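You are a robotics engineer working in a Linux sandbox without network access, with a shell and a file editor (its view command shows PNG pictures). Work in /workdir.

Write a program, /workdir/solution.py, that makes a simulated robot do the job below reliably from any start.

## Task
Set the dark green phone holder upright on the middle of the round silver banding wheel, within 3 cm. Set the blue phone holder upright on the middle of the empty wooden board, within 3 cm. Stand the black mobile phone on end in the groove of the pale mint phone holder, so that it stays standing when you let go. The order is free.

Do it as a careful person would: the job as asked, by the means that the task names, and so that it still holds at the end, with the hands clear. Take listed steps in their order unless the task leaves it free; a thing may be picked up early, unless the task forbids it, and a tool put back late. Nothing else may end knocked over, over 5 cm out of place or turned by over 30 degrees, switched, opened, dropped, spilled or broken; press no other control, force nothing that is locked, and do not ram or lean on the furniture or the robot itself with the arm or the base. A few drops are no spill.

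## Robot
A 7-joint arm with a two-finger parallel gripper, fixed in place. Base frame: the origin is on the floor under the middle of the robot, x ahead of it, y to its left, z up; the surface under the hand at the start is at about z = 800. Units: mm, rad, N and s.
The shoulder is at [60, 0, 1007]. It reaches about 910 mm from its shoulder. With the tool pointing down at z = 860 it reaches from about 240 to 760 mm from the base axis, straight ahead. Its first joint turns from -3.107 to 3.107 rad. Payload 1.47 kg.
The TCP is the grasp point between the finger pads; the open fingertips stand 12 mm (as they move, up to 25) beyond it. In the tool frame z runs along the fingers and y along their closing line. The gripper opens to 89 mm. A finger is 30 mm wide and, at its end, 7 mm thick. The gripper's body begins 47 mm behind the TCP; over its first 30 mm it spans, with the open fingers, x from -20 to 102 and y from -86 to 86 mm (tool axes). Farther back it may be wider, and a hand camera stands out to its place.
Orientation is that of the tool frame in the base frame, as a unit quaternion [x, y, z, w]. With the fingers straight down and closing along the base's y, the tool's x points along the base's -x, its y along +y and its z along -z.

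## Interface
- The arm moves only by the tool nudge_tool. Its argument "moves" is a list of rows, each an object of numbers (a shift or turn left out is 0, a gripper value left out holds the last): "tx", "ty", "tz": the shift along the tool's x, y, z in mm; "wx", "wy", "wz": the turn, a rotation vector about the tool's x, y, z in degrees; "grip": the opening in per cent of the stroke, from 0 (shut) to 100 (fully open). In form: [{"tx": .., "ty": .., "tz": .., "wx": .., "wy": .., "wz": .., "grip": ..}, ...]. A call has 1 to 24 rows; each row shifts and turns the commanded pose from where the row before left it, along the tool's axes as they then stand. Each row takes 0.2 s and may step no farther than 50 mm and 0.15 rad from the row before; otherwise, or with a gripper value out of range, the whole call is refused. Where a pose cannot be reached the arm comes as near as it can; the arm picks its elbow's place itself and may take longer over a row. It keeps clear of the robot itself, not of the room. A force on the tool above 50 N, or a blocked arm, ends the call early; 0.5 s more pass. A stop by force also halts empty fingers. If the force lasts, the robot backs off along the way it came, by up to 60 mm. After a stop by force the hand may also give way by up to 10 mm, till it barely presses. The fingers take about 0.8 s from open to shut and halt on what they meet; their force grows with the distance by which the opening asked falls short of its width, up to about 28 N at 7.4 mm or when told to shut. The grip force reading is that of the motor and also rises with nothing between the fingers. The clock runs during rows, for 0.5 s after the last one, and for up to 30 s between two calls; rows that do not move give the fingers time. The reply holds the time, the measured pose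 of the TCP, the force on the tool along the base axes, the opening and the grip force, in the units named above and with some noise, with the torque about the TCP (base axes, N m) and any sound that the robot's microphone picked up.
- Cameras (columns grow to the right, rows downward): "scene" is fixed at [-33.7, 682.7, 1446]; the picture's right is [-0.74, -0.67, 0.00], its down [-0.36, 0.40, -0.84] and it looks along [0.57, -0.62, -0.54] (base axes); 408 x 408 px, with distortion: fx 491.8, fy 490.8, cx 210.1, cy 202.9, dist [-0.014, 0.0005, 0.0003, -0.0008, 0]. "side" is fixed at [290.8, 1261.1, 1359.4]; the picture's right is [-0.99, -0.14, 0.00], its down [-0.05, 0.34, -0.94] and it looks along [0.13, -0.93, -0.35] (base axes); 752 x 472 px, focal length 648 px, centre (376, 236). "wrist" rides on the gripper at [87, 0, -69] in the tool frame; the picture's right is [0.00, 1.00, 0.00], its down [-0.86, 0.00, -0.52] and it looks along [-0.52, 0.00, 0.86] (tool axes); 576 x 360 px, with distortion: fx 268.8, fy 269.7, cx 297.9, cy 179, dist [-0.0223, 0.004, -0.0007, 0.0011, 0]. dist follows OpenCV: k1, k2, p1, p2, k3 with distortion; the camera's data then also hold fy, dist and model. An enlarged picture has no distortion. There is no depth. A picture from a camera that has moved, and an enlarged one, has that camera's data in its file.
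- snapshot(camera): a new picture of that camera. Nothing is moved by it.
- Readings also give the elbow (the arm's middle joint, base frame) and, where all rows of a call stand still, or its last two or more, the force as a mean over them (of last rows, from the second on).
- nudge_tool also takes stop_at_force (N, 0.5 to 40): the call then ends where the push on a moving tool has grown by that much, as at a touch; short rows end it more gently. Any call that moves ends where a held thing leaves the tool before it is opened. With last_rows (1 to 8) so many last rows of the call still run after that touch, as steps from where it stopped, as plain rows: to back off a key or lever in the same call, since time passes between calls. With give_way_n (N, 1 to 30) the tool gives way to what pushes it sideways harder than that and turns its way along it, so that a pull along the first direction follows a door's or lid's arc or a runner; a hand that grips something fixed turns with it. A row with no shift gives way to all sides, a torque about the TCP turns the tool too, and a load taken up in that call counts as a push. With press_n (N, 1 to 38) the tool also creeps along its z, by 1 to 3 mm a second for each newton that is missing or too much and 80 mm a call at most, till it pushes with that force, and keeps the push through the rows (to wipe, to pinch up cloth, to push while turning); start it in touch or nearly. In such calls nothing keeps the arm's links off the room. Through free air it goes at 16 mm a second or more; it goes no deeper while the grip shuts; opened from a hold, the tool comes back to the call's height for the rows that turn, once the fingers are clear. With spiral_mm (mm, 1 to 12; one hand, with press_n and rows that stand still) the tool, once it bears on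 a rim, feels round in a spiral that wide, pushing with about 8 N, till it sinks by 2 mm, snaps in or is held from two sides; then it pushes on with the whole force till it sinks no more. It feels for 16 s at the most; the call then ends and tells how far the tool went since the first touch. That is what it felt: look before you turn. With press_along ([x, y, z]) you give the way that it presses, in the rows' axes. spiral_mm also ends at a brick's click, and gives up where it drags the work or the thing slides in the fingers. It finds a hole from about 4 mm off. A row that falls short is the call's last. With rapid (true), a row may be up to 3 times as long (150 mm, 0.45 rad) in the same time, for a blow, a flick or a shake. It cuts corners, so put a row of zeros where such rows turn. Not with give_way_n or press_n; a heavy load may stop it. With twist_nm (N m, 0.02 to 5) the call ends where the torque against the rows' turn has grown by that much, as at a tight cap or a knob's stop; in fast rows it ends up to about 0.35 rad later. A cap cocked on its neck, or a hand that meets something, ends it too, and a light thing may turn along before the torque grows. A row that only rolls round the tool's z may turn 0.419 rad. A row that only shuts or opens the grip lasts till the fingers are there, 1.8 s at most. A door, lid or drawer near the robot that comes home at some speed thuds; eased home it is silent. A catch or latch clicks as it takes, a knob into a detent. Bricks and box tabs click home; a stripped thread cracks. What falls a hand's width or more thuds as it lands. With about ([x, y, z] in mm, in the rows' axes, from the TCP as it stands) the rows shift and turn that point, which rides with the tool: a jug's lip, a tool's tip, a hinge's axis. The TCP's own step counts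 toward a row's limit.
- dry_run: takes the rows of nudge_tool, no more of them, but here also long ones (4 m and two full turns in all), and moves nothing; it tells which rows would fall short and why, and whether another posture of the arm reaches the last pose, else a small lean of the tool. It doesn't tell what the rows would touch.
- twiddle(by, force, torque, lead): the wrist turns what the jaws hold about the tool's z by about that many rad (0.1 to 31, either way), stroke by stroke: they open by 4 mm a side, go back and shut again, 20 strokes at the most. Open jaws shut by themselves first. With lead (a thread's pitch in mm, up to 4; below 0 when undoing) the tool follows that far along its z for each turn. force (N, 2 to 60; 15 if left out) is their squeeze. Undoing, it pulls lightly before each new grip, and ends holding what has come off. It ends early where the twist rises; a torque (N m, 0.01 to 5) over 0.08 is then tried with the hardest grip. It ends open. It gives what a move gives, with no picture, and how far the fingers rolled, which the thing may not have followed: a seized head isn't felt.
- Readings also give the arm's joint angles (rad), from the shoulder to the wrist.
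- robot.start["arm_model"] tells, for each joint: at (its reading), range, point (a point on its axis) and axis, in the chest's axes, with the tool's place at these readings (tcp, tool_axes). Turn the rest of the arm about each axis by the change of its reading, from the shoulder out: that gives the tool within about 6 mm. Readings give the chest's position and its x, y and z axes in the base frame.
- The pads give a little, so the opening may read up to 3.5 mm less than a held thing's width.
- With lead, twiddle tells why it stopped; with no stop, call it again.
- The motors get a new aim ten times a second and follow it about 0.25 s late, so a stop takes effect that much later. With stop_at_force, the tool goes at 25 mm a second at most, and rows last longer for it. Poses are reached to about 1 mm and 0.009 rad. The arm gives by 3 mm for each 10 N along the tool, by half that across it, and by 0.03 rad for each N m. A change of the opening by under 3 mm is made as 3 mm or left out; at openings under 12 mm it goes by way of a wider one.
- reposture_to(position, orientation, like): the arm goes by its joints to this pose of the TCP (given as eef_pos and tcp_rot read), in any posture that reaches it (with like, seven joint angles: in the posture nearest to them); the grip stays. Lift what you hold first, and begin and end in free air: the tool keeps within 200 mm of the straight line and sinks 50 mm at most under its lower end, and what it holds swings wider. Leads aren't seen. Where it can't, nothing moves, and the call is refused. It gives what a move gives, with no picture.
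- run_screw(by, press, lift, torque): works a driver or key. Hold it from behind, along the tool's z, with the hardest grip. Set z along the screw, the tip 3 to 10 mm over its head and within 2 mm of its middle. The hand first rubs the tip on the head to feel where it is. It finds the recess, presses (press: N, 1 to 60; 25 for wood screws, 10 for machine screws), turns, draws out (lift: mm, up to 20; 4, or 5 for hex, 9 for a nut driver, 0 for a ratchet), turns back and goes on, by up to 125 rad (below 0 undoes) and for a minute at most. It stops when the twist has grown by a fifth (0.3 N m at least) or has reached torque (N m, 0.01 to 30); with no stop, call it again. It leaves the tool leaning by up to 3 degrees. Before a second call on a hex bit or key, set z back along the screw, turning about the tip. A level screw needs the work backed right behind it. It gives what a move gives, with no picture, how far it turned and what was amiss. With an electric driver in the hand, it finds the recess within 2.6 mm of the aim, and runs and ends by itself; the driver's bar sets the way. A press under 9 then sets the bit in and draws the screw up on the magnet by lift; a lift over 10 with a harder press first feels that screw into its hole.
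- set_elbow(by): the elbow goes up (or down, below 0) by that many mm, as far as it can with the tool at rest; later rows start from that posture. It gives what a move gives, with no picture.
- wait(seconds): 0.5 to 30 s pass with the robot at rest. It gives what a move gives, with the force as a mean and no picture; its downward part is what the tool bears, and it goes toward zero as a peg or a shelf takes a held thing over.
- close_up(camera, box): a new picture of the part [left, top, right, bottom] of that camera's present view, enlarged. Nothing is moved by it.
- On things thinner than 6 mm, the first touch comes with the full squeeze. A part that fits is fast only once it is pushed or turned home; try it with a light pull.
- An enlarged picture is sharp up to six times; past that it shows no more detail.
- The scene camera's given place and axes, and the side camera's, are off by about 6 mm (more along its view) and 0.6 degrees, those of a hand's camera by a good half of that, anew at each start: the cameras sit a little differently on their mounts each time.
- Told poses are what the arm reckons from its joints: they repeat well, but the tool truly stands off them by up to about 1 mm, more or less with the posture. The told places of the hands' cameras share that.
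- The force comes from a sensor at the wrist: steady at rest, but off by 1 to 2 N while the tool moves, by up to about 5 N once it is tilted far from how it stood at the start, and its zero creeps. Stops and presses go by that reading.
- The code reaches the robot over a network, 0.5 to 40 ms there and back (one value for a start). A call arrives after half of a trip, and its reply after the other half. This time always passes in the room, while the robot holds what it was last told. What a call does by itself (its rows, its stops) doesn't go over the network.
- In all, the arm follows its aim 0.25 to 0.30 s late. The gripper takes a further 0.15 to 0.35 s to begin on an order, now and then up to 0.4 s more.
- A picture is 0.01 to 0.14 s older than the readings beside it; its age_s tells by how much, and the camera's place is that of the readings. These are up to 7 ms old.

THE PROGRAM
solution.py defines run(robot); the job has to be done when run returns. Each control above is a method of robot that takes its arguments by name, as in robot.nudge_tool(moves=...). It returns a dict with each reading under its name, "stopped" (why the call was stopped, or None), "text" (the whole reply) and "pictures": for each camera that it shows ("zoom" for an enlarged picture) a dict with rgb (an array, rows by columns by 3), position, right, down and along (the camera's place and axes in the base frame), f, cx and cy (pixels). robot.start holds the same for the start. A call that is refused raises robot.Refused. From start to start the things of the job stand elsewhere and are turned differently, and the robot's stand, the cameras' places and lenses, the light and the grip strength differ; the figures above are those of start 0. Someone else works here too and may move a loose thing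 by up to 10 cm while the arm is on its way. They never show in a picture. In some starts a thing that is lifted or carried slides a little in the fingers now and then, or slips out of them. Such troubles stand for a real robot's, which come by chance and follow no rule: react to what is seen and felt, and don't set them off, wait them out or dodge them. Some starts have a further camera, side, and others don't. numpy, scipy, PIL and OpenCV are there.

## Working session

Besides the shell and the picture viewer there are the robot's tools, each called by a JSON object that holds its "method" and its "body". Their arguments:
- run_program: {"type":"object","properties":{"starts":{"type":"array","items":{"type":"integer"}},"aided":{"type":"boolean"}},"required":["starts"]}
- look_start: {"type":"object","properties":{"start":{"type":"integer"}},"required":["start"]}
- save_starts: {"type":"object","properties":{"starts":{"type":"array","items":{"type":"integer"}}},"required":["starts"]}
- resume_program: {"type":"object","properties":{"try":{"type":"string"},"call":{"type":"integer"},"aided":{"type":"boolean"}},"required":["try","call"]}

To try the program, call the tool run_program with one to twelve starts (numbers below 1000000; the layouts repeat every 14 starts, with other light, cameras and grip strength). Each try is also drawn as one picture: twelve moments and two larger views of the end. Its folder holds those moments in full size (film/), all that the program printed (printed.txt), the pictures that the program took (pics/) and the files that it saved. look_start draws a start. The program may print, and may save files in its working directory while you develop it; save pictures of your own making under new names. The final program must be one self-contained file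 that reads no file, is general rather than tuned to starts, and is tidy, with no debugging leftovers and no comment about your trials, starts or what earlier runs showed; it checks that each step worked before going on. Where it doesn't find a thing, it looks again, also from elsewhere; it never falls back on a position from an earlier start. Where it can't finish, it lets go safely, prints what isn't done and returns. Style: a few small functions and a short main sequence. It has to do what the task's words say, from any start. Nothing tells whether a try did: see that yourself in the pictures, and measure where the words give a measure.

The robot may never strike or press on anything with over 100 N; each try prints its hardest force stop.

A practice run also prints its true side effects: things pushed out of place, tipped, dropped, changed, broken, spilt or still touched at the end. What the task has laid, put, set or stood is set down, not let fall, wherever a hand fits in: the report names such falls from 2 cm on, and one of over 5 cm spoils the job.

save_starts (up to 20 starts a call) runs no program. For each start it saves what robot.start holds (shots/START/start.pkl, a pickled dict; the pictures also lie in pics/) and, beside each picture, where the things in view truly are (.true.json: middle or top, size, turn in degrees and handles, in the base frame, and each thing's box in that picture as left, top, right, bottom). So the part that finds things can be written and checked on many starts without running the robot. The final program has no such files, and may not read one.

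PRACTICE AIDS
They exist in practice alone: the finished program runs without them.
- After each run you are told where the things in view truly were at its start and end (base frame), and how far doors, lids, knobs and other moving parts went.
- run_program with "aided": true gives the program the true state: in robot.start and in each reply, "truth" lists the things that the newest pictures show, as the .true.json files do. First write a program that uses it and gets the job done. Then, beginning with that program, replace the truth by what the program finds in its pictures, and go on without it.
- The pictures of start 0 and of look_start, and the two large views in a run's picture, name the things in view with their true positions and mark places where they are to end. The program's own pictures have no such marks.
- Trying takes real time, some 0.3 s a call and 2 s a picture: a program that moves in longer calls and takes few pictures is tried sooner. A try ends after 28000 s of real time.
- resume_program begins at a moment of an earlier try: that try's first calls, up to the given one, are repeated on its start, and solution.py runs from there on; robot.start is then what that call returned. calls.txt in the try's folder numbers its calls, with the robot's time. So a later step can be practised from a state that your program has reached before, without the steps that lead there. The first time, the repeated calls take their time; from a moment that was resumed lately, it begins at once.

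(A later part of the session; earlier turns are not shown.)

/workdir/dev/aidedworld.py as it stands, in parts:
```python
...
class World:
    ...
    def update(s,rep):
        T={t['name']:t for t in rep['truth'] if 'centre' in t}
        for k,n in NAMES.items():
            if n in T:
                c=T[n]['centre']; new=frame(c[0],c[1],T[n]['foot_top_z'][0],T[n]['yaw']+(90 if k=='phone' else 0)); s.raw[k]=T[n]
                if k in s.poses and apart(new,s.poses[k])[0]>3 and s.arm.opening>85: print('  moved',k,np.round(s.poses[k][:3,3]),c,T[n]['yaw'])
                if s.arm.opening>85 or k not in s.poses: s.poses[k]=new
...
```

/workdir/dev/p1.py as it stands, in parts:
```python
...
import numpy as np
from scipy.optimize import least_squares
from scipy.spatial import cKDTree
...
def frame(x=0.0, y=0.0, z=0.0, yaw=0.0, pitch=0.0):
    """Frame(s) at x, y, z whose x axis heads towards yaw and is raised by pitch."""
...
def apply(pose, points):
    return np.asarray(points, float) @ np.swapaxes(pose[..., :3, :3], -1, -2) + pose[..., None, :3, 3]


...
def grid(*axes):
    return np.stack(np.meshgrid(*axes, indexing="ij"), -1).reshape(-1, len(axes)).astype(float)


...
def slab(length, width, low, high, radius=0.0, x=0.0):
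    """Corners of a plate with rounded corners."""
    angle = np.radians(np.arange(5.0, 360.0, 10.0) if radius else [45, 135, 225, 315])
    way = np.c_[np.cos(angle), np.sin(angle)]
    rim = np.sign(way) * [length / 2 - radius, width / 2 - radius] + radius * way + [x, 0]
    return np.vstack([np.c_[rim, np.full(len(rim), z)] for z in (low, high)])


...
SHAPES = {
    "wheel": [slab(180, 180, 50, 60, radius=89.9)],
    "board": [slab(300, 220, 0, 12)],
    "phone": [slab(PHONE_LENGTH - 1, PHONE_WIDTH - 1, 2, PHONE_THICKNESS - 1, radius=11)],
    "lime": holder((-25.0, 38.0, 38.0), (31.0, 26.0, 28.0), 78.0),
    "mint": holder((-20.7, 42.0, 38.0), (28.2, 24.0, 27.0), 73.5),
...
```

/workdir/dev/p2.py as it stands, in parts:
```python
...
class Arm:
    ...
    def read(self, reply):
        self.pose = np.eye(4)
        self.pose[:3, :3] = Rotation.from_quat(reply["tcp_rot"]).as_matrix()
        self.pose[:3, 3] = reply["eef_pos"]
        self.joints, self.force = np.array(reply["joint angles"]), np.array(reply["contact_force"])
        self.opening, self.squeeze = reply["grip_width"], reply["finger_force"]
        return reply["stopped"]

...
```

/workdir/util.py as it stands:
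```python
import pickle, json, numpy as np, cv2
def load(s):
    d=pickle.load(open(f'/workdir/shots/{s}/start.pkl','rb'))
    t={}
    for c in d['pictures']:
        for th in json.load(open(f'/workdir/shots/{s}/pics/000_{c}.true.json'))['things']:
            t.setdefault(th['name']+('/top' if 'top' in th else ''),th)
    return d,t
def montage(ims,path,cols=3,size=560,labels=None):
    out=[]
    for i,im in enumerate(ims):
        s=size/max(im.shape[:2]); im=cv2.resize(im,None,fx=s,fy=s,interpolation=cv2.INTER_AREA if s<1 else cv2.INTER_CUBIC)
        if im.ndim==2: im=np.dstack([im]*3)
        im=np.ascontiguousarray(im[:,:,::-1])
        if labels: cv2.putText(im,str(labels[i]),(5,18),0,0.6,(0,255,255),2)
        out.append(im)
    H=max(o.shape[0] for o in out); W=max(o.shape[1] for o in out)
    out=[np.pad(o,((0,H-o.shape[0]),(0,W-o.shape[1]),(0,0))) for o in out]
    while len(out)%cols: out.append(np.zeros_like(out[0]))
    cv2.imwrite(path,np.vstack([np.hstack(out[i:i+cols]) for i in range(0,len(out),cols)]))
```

View /tmp/m.png

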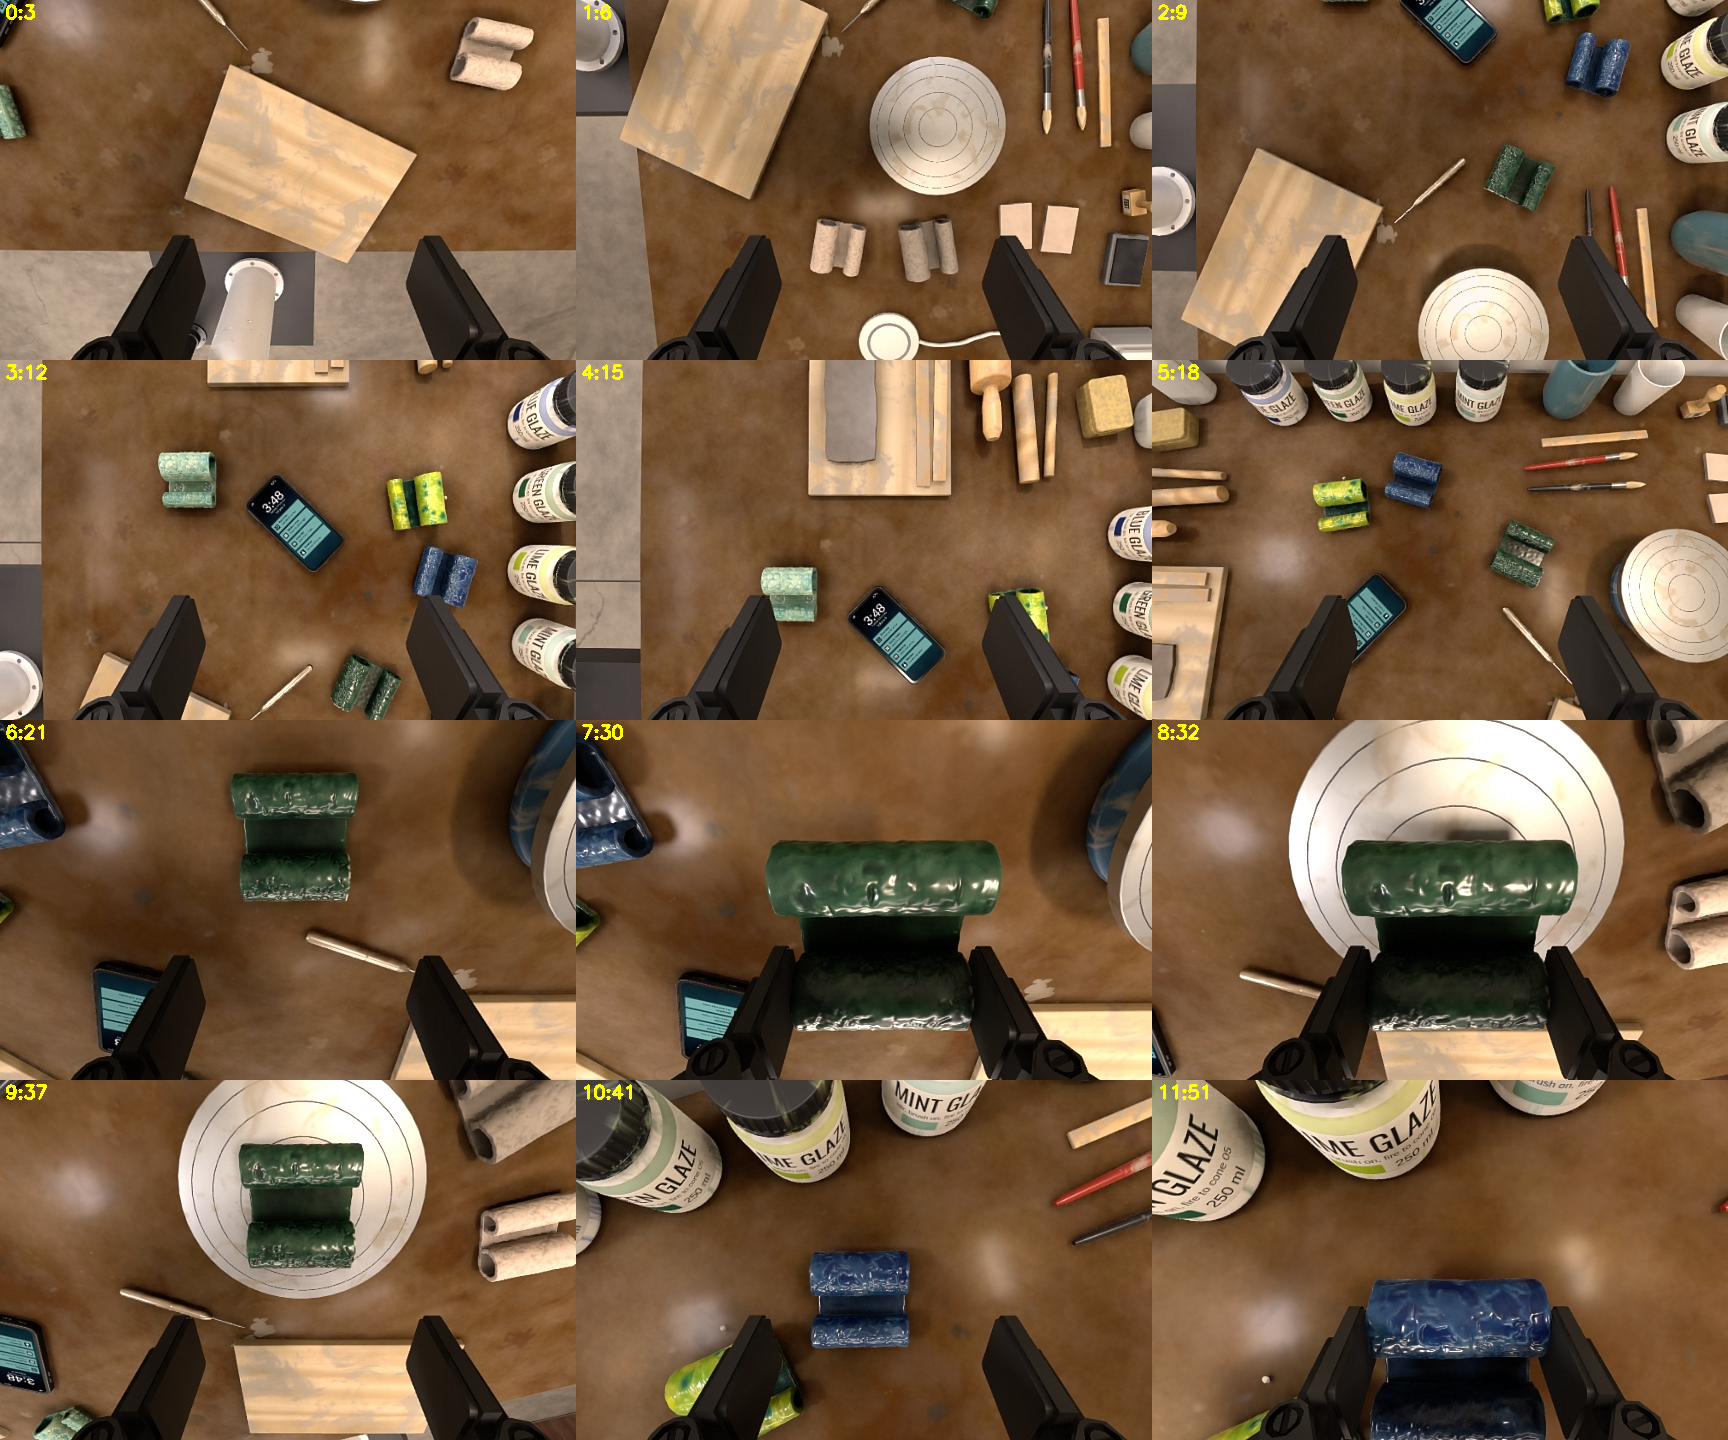

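```bash
cd /workdir && cat > dev/off.py <<'E'
import sys,pickle,glob,time; sys.path.insert(0,'/workdir')
from util import *
import numpy as np
np.set_printoptions(suppress=True,precision=2,linewidth=190)
NAMES={'green':'dark green phone holder','blue':'blue phone holder','phone':'mobile phone','board':'ware board','wheel':'banding wheel base','mint':'mint phone holder','lime':'lime green phone holder'}
RUNS=['004_start0']+[f'005_start{i}' for i in range(1,13)]
def build(*parts):
    g={}
    for p in parts: exec(compile(open(f'/workdir/dev/{p}.py').read(),p,'exec'),g)
    return g
def getlog(run): return pickle.load(open(f'/workdir/runs/{run}/log.pkl','rb'))
def truths(tr):
    T={t['name']:t for t in tr if 'centre' in t}
    return {k:T[n] for k,n in NAMES.items() if n in T}
E
cat > /tmp/a.py <<'E'
import sys; sys.path.insert(0,'/workdir/dev')
from off import *
ims=[]
for r in RUNS[:6]:
    L=getlog(r)['log']
    m=np.max([l['pic']['rgb'] for l in L[:6]],0)
    print(r,[l['read']['grip_width'] for l in L[:6]], L[0]['pic']['right'],L[0]['pic']['position'],L[0]['pic']['dist'])
    ims.append(np.clip(m[220:360,70:530].astype(float)*1.6,0,255).astype(np.uint8))
montage(ims,'/tmp/m.png',cols=2,size=920)
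E
python3 /tmp/a.py
```

```text
004_start0 [88.8, 88.8, 88.8, 88.8, 88.8, 88.8] [-0.   -1.   -0.01] [ 472.5 -100.2 1203.8] [-0.02  0.   -0.    0.    0.  ]
005_start1 [88.8, 88.8, 88.8, 88.8, 88.8, 88.8] [ 0. -1. -0.] [ 473.1 -100.7 1203.2] [-0.02  0.   -0.    0.    0.  ]
005_start2 [89.0, 89.0, 89.0, 89.0, 89.0, 89.0] [ 0. -1.  0.] [ 472.4 -100.2 1204.3] [-0.02  0.   -0.    0.    0.  ]
005_start3 [88.8, 88.8, 88.8, 88.8, 88.8, 88.8] [ 0. -1. -0.] [ 474.6 -100.3 1203.8] [-0.02  0.   -0.    0.    0.  ]
005_start4 [88.8, 88.8, 88.8, 88.8, 88.8, 88.8] [-0. -1.  0.] [ 474.5  -99.4 1202.9] [-0.02  0.   -0.    0.    0.  ]
005_start5 [88.8, 88.8, 88.8, 88.8, 88.8, 88.8] [ 0. -1. -0.] [ 473.4 -101.4 1204.2] [-0.02  0.   -0.    0.    0.  ]
```

View /tmp/m.png

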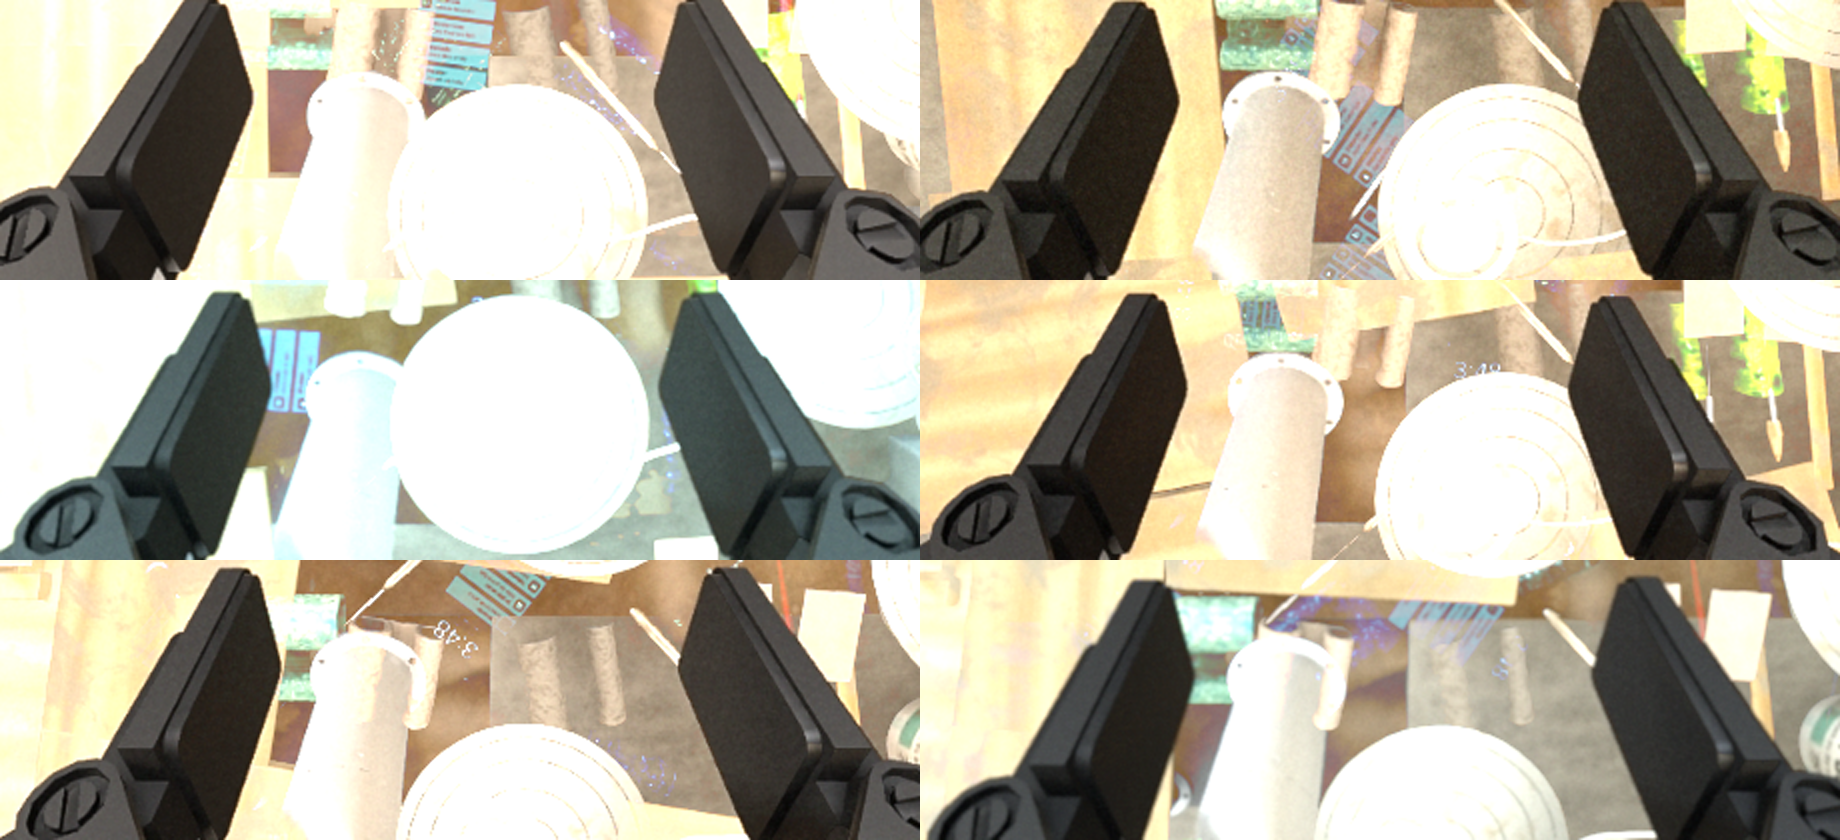

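```bash
cd /workdir && cat > dev/p3a.py <<'E'


# ---------------------------------------------------------------- pictures

# Straight edges of an open finger's outline, in the tool frame.
FINGER_EDGES = [((-10, 44.4, 10.6), (10, 44.4, 10.6)), ((-14.3, 44.4, -22), (-14.3, 44.4, 5)),
                ((16.0, 51.4, -3), (16.0, 51.4, 6)), ((16.2, 51.4, -26), (16.2, 51.4, -12)),
                ((14.8, 47.5, 10.5), (14.8, 50.5, 10.5))]


def nudged(pose, change):
    """A frame shifted along and turned about its own axes."""
    step = frame(*change[:3])
    step[:3, :3] = Rotation.from_rotvec(change[3:], degrees=True).as_matrix()
    return pose @ step


def colours_of(rgb):
    """Green over red, blue over green, and brightness, as logarithms."""
    red, green, blue = np.log(rgb.astype(np.float32) + 6).transpose(2, 0, 1)
    return np.dstack([green - red, blue - green, green])


class View:
    """A picture without distortion, with the camera's lens and pose."""

    def __init__(self, rgb, lens, pose, free):
        self.rgb, self.lens, self.pose, self.free = rgb, lens, pose, free

    def project(self, points):
        x, y, z = np.moveaxis((points - self.pose[:3, 3]) @ (self.pose[:3, :3] @ self.lens.T), -1, 0)
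        return np.stack([x, y], -1) / np.maximum(z, 1.0)[..., None]

    def outline(self, parts, pose):
        """The pixels that convex parts at a pose cover."""
        mask = np.zeros(self.rgb.shape[:2], np.uint8)
        for part in parts:
            corners = np.clip(self.project(apply(pose, part)), -2000, 2000)
            cv2.fillConvexPoly(mask, cv2.convexHull(np.int32(np.rint(16 * corners))), 1, shift=4)
        return mask

    def sample(self, image, points):
        """The image's values where a grid of points appears; 0 outside."""
        return cv2.remap(image, np.float32(self.project(points)), None, cv2.INTER_LINEAR)


def shoot(picture, mount=np.zeros(6)):
    lens = np.array([[picture["f"], 0, picture["cx"]], [0, picture["fy"], picture["cy"]], [0, 0, 1]])
    pose = np.eye(4)
    pose[:3] = np.transpose([picture[key] for key in ("right", "down", "along", "position")])
    rgb = cv2.undistort(picture["rgb"], lens, np.array(picture["dist"], float))
    return View(rgb, lens, nudged(pose, mount), None)


def mount_error(views, tool):
    """How the camera truly sits on the hand, from the outline of the open fingers."""
    brightest = np.log(np.max([view.rgb[..., 0] for view in views], 0) + 6.0)
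    brightest = cv2.GaussianBlur(cv2.resize(brightest, None, fx=3, fy=3), (0, 0), 2)
    lower = brightest[len(brightest) * 2 // 3:]
    dark = np.uint8(brightest < (np.percentile(lower, 10) + np.percentile(lower, 50)) / 2)
    distance = (cv2.distanceTransform(1 - dark, cv2.DIST_L2, 0) - cv2.distanceTransform(dark, cv2.DIST_L2, 0)) / 3
    edges = np.vstack([np.linspace(a, b, 8) for a, b in FINGER_EDGES])
    edges = apply(tool, np.vstack([edges, edges * [1, -1, 1]]))
    view = views[-1]

    def misfit(mount):
        pixels = View(None, view.lens, nudged(view.pose, mount), None).project(edges)
        return np.r_[map_coordinates(distance, 3 * pixels.T[::-1] + 1, order=1, mode="nearest"),
                     mount[:3] / 3.5, mount[3:] / 0.35]

    starts = np.c_[grid([-4, 0, 4], [-4, 0, 4]), np.zeros((9, 4))]
    best = min((least_squares(misfit, start, loss="soft_l1", x_scale=[1, 1, 1, .1, .1, .1]) for start in starts), key=lambda fit: fit.cost)
    return best.x, best.cost
E
sed -i 's/^from scipy.optimize import least_squares/from scipy.ndimage import map_coordinates\nfrom scipy.optimize import least_squares, minimize/' dev/p1.py
cat > /tmp/a.py <<'E'
import sys; sys.path.insert(0,'/workdir/dev')
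from off import *
g=build('p1','p2','p3a'); globals().update(g)
def toolof(l):
    T=np.eye(4); T[:3,:3]=Rotation.from_quat(l['read']['tcp_rot']).as_matrix(); T[:3,3]=l['read']['eef_pos']; return T
for r in RUNS:
    L=getlog(r)['log']
    t=time.time()
    a=mount_error([shoot(l['pic']) for l in L[:6]],toolof(L[5]))
    b=mount_error([shoot(l['pic']) for l in L[-6:]],toolof(L[-1]))
    rel=[(np.linalg.inv(toolof(l))@shoot(l['pic']).pose)[:3,3] for l in L]
    print(r,a[0],round(a[1]),b[0],round(b[1]),round(time.time()-t,1),np.mean(rel,0),np.std(rel,0))
E
python3 /tmp/a.py
```

```text
Traceback (most recent call last):
  File "/tmp/a.py", line 10, in <module>
    b=mount_error([shoot(l['pic']) for l in L[-6:]],toolof(L[-1]))
  File "p3a", line 57, in mount_error
ValueError: setting an array element with a sequence. The requested array has an inhomogeneous shape after 1 dimensions. The detected shape was (6,) + inhomogeneous part.
```

```bash
cd /workdir && cat >> dev/off.py <<'E'
def toolof(l):
    from scipy.spatial.transform import Rotation
    T=np.eye(4); T[:3,:3]=Rotation.from_quat(l['read']['tcp_rot']).as_matrix(); T[:3,3]=l['read']['eef_pos']; return T
def wristlog(run): return [l for l in getlog(run)['log'] if l['kw']=={'camera':'wrist'}]
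E
cat > /tmp/a.py <<'E'
import sys; sys.path.insert(0,'/workdir/dev')
from off import *
g=build('p1','p2','p3a'); globals().update(g)
for r in RUNS:
    L=wristlog(r)
    t=time.time()
    a=mount_error([shoot(l['pic']) for l in L[:6]],toolof(L[5]))
    b=mount_error([shoot(l['pic']) for l in L[-6:]],toolof(L[-1]))
    rel=[(np.linalg.inv(toolof(l))@shoot(l['pic']).pose)[:3,3] for l in L]
    print(r,a[0],round(a[1]),b[0],round(b[1]),round(time.time()-t,1),np.mean(rel,0),np.std(rel,0))
E
python3 /tmp/a.py
```

```text
004_start0 [1.75 5.27 0.81 0.43 0.   0.22] 17 [ 0.56 -1.68 -3.21 -0.91 -0.05 -0.79] 180 0.5 [ 86.88  -0.28 -68.99] [0.48 0.36 0.27]
005_start1 [-1.05  4.21  0.51  0.59  0.15  0.23] 16 [-1.34  4.36 -0.19  0.41  0.16  0.13] 14 0.8 [ 86.35   0.27 -69.48] [0.68 0.45 0.34]
005_start2 [-0.79  1.05 -3.69  0.34 -0.62  0.1 ] 31 [-0.4   1.49 -4.46  0.45 -0.63  0.05] 30 0.6 [ 86.36  -0.3  -69.37] [0.29 0.39 0.23]
005_start3 [ 0.3   1.93 -5.    0.76 -0.4  -0.09] 24 [-0.1   1.94 -5.59  0.62 -0.26 -0.28] 28 0.5 [ 86.59   0.39 -69.3 ] [0.44 0.29 0.23]
005_start4 [-2.04  3.95 -0.23  0.55 -1.05  0.31] 21 [-3.27  3.67 -0.97  0.25 -0.55  0.03] 22 0.6 [ 86.91   0.17 -69.04] [0.48 0.55 0.25]
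005_start5 [-3.8   1.64 -0.13  0.42 -0.25  0.61] 28 [-2.56  1.85 -0.94  0.82 -0.72  0.64] 27 0.5 [ 86.34   0.46 -69.44] [0.62 0.32 0.32]
005_start6 [-0.52  0.96 -4.73  0.96  0.17 -0.11] 32 [ 0.36  1.07 -5.53  1.12 -0.14 -0.03] 33 0.5 [ 86.2    0.1  -69.47] [0.43 0.47 0.35]
005_start7 [-1.96 -1.05  0.85  0.68 -0.34  0.07] 37 [-2.46  0.23 -0.24  1.52 -0.32 -0.09] 33 0.5 [ 86.72  -0.4  -69.15] [0.53 0.22 0.29]
005_start8 [ 0.19  2.73 -0.59  0.29 -0.26 -0.1 ] 21 [-0.41  3.25 -1.72  0.67 -0.17 -0.17] 22 0.5 [ 86.46   0.19 -69.35] [0.45 0.37 0.33]
005_start9 [ 1.45  1.47  3.4   0.72  0.14 -0.03] 28 [ 1.46  3.5   1.79  2.01  0.3  -0.01] 27 0.5 [ 86.78   0.08 -69.04] [0.54 0.62 0.3 ]
005_start10 [-1.15 -1.1  -4.52  0.66  0.02  0.15] 43 [-1.01 -0.56 -5.66  1.06  0.03  0.12] 39 0.5 [ 86.69   0.22 -69.21] [0.32 0.64 0.27]
005_start11 [-1.64 -1.06 -4.63  1.23 -0.25 -0.05] 33 [-1.18  0.49 -5.47  1.82 -0.47  0.07] 31 0.5 [ 86.71   0.25 -69.21] [0.29 0.54 0.25]
005_start12 [-0.93  3.28 -1.14  0.09  0.53  0.29] 27 [ 0.04  3.64 -1.61  0.18  0.2   0.33] 25 0.4 [ 86.3   -0.31 -69.32] [0.35 0.62 0.26]
```

```bash
cd /workdir && cat > /tmp/a.py <<'E'
import sys; sys.path.insert(0,'/workdir/dev')
from off import *
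g=build('p1','p2','p3a'); globals().update(g)
np.set_printoptions(precision=4)
d=getlog('005_start9')
for c in d['calls'][:9]: print(c['n'],c['name'],{k:v for k,v in c['rep'].items() if k in('clock','eef_pos','tcp_rot')}, list(c['rep']) if c['name']=='snapshot' else '')
print(d['calls'][2]['rep']['text'])
print({k:v for k,v in d['log'][0]['pic'].items() if k!='rgb'})
for r in RUNS:
    s=getlog(r)['start']; print(r,(np.linalg.inv(toolof(dict(read=s)))@shoot(s['pictures']['wrist']).pose)[:3].ravel())
E
python3 /tmp/a.py
```

```text
1 reposture_to {'clock': 3.3, 'eef_pos': [399.5, -100.0, 1119.3], 'tcp_rot': [0.996, 0.0, 0.09, -0.001]} 
2 nudge_tool {'clock': 4.1, 'eef_pos': [400.1, -100.0, 1120.7], 'tcp_rot': [0.996, 0.001, 0.086, 0.002]} 
3 snapshot {} ['stopped', 'text', 'taken', 'truth']
4 reposture_to {'clock': 6.8, 'eef_pos': [559.8, -250.7, 1120.3], 'tcp_rot': [0.69, 0.691, 0.153, -0.153]} 
5 nudge_tool {'clock': 7.6, 'eef_pos': [560.3, -248.9, 1120.2], 'tcp_rot': [0.69, 0.691, 0.152, -0.153]} 
6 snapshot {} ['stopped', 'text', 'taken', 'truth']
7 reposture_to {'clock': 9.1, 'eef_pos': [599.8, 0.1, 1120.5], 'tcp_rot': [0.681, 0.682, 0.186, -0.19]} 
8 nudge_tool {'clock': 9.9, 'eef_pos': [599.8, -0.2, 1120.0], 'tcp_rot': [0.68, 0.682, 0.192, -0.19]} 
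9 snapshot {} ['stopped', 'text', 'taken', 'truth']
taken
{'position': array([ 474.2,  -98.8, 1203.9]), 'right': array([ 0.0009, -1.    ,  0.0058]), 'down': array([-0.9319,  0.0012,  0.3629]), 'along': array([-0.3629, -0.0057, -0.9319]), 'f': 268.8, 'cx': 297.9, 'cy': 179.0, 'fy': 269.7, 'dist': array([-0.0223,  0.004 , -0.0007,  0.0011,  0.    ]), 'model': 'radial', 'age_s': 0.087}
004_start0 [ -0.0004  -0.8555  -0.5178  87.0014   1.      -0.0007   0.0003   0.626   -0.0007  -0.5178   0.8555 -69.    ]
005_start1 [ -0.0001  -0.8572  -0.515   86.9      1.      -0.001    0.0014  -0.8     -0.0018  -0.515    0.8572 -69.2   ]
005_start2 [  0.0003  -0.8559  -0.5173  87.1      1.       0.0006  -0.0005  -0.2      0.0008  -0.5173   0.8559 -69.3   ]
005_start3 [  0.0008  -0.8566  -0.516   86.2629   1.       0.0006   0.0005  -0.5273  -0.0001  -0.516    0.8566 -69.2727]
005_start4 [  0.0001  -0.8559  -0.5172  86.0012   1.      -0.0001   0.0003   0.528   -0.0003  -0.5172   0.8559 -69.1   ]
005_start5 [  0.0004  -0.8561  -0.5168  86.3      1.       0.0004   0.0002  -0.9      0.0001  -0.5168   0.8561 -69.2   ]
005_start6 [  0.001   -0.8556  -0.5177  86.8618   1.       0.0005   0.0011  -0.9     -0.0007  -0.5177   0.8556 -69.1739]
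005_start7 [  0.0006  -0.8558  -0.5173  87.3382   1.       0.0013  -0.0011   0.7382   0.0017  -0.5173   0.8558 -69.0241]
005_start8 [  0.      -0.8566  -0.516   86.8      1.       0.0004  -0.0007  -0.6      0.0008  -0.516    0.8566 -69.    ]
005_start9 [  0.0011  -0.8559  -0.5172  86.1397   1.       0.0012   0.0003   0.4894   0.0002  -0.5172   0.8559 -69.1291]
005_start10 [  0.0003  -0.8568  -0.5158  86.1      1.      -0.0002   0.0008  -0.2     -0.0007  -0.5158   0.8568 -69.2   ]
005_start11 [ -0.0002  -0.8561  -0.5168  85.7003   1.      -0.0006   0.0005  -0.0096  -0.0007  -0.5168   0.8561 -69.1003]
005_start12 [  0.0013  -0.8559  -0.517   87.6      1.       0.001    0.0008  -0.1     -0.0002  -0.517    0.8559 -69.2   ]
```

```bash
cd /workdir && cat > /tmp/a.py <<'E'
import sys; sys.path.insert(0,'/workdir/dev')
from off import *
g=build('p1','p2','p3a'); globals().update(g)
SH=dict(SHAPES); SH['cards']=[slab(16,58,10.4,10.5,x=x) for x in (-40,-21.8,-3.3,15)]; SH['dark']=[slab(20,60,10.4,10.5,x=-62),slab(14,60,10.4,10.5,x=64)]
acc={}
for r in RUNS:
    L=wristlog(r)[:6]; mount=mount_error([shoot(l['pic']) for l in L],toolof(L[5]))[0]
    V=[shoot(l['pic'],mount) for l in L]; F=[colours_of(cv2.GaussianBlur(v.rgb,(0,0),1)) for v in V]
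    tab=np.median(np.concatenate([f[:220].reshape(-1,3) for f in F]),0)
    T={}
    for l in L: T.update(truths(l['truth']))
    o=f'{r[4:]} {tab}'
    for k in SH:
        kk={'cards':'phone','dark':'phone'}.get(k,k)
        if k=='phone' or kk not in T: continue
        t=T[kk]; P=frame(*t['centre'][:2],800,t['yaw']+(90 if kk=='phone' else 0))
        px=[]
        for v,f in zip(V,F):
            m=cv2.erode(v.outline(SH[k],P),np.ones((5,5) if kk!='phone' else (2,2)))>0; m[222:]=0; m[:5]=0; m[:,:5]=0; m[:,-5:]=0
            px.append(f[m]-tab)
        px=np.concatenate(px); acc.setdefault(k,[]).append(px[np.random.choice(len(px),2000)])
    px=np.concatenate([f[:220].reshape(-1,3) for f in F])-tab; acc.setdefault('all',[]).append(px[np.random.choice(len(px),2000)])
    print(o)
for k,v in acc.items():
    a=np.concatenate(v); print(k,'pct5',np.percentile(a,5,0),'50',np.median(a,0),'95',np.percentile(a,95,0),'runs min',np.min([np.median(x,0) for x in v],0),'max',np.max([np.median(x,0) for x in v],0))
pickle.dump(acc,open('/tmp/acc.pkl','wb'))
cols=dict(wheel=(200,200,200),board=(230,190,120),lime=(200,255,0),mint=(120,255,200),blue=(60,60,255),green=(0,150,0),cards=(0,255,255),dark=(255,0,255),all=(160,80,30))
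ims=[]
for a,b in((0,1),(0,2),(1,2)):
    im=np.zeros((600,600,3),np.uint8)
    sc=lambda p,i:(np.clip((p[:,i]+0.4)*400,0,599) if i==0 else np.clip((p[:,i]+0.8)*280,0,599) if i==1 else np.clip((p[:,i]+2.2)*160,0,599)).astype(int)
    for k in list(cols)[::-1]:
        p=np.concatenate(acc[k])[::5]; im[599-sc(p,b),sc(p,a)]=cols[k]
    ims.append(im)
montage(ims,'/tmp/m.png',3,600,['u-v','u-w','v-w'])
E
python3 /tmp/a.py
```

```text
start0 [-0.28 -0.42  4.45]
start1 [-0.3  -0.51  4.22]
start2 [-0.06 -0.36  4.55]
start3 [-0.3  -0.46  4.28]
start4 [-0.29 -0.43  4.29]
start5 [-0.22 -0.39  4.32]
start6 [-0.28 -0.5   4.23]
start7 [-0.32 -0.43  4.5 ]
start8 [-0.31 -0.47  4.32]
start9 [-0.26 -0.46  4.29]
start10 [-0.3  -0.49  4.33]
start11 [-0.26 -0.38  4.33]
start12 [-0.24 -0.36  4.36]
wheel pct5 [0.19 0.28 0.5 ] 50 [0.23 0.34 0.8 ] 95 [0.26 0.39 1.06] runs min [0.22 0.29 0.69] max [0.24 0.38 0.97]
board pct5 [0.11 0.11 0.53] 50 [0.14 0.18 0.73] 95 [0.18 0.26 0.88] runs min [0.12 0.14 0.66] max [0.15 0.21 0.8 ]
lime pct5 [-0.02 -1.08 -1.  ] 50 [ 0.39 -0.38  0.48] 95 [0.93 0.14 1.02] runs min [ 0.37 -0.47  0.38] max [ 0.4  -0.33  0.6 ]
mint pct5 [ 0.35  0.07 -0.2 ] 50 [0.47 0.25 0.6 ] 95 [0.57 0.32 1.01] runs min [0.45 0.21 0.4 ] max [0.48 0.29 0.76]
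blue pct5 [ 0.29  0.52 -1.43] 50 [ 0.53  0.7  -0.25] 95 [0.76 0.9  0.26] runs min [ 0.47  0.66 -0.6 ] max [ 0.56  0.73 -0.05]
green pct5 [ 0.25 -0.07 -1.34] 50 [ 0.51  0.16 -0.21] 95 [0.78 0.32 0.38] runs min [ 0.46  0.1  -0.43] max [ 0.6   0.18 -0.06]
cards pct5 [ 0.65  0.36 -0.41] 50 [0.76 0.49 0.44] 95 [0.99 0.61 0.62] runs min [0.7  0.36 0.36] max [0.84 0.57 0.57]
dark pct5 [ 0.18  0.35 -2.33] 50 [ 0.53  0.63 -1.02] 95 [ 1.38  0.85 -0.16] runs min [ 0.38  0.55 -1.23] max [ 1.13  0.77 -0.92]
all pct5 [-0.12 -0.27 -0.6 ] 50 [0. 0. 0.] 95 [0.28 0.37 0.83] runs min [-0.   -0.01 -0.02] max [0.   0.01 0.01]
```

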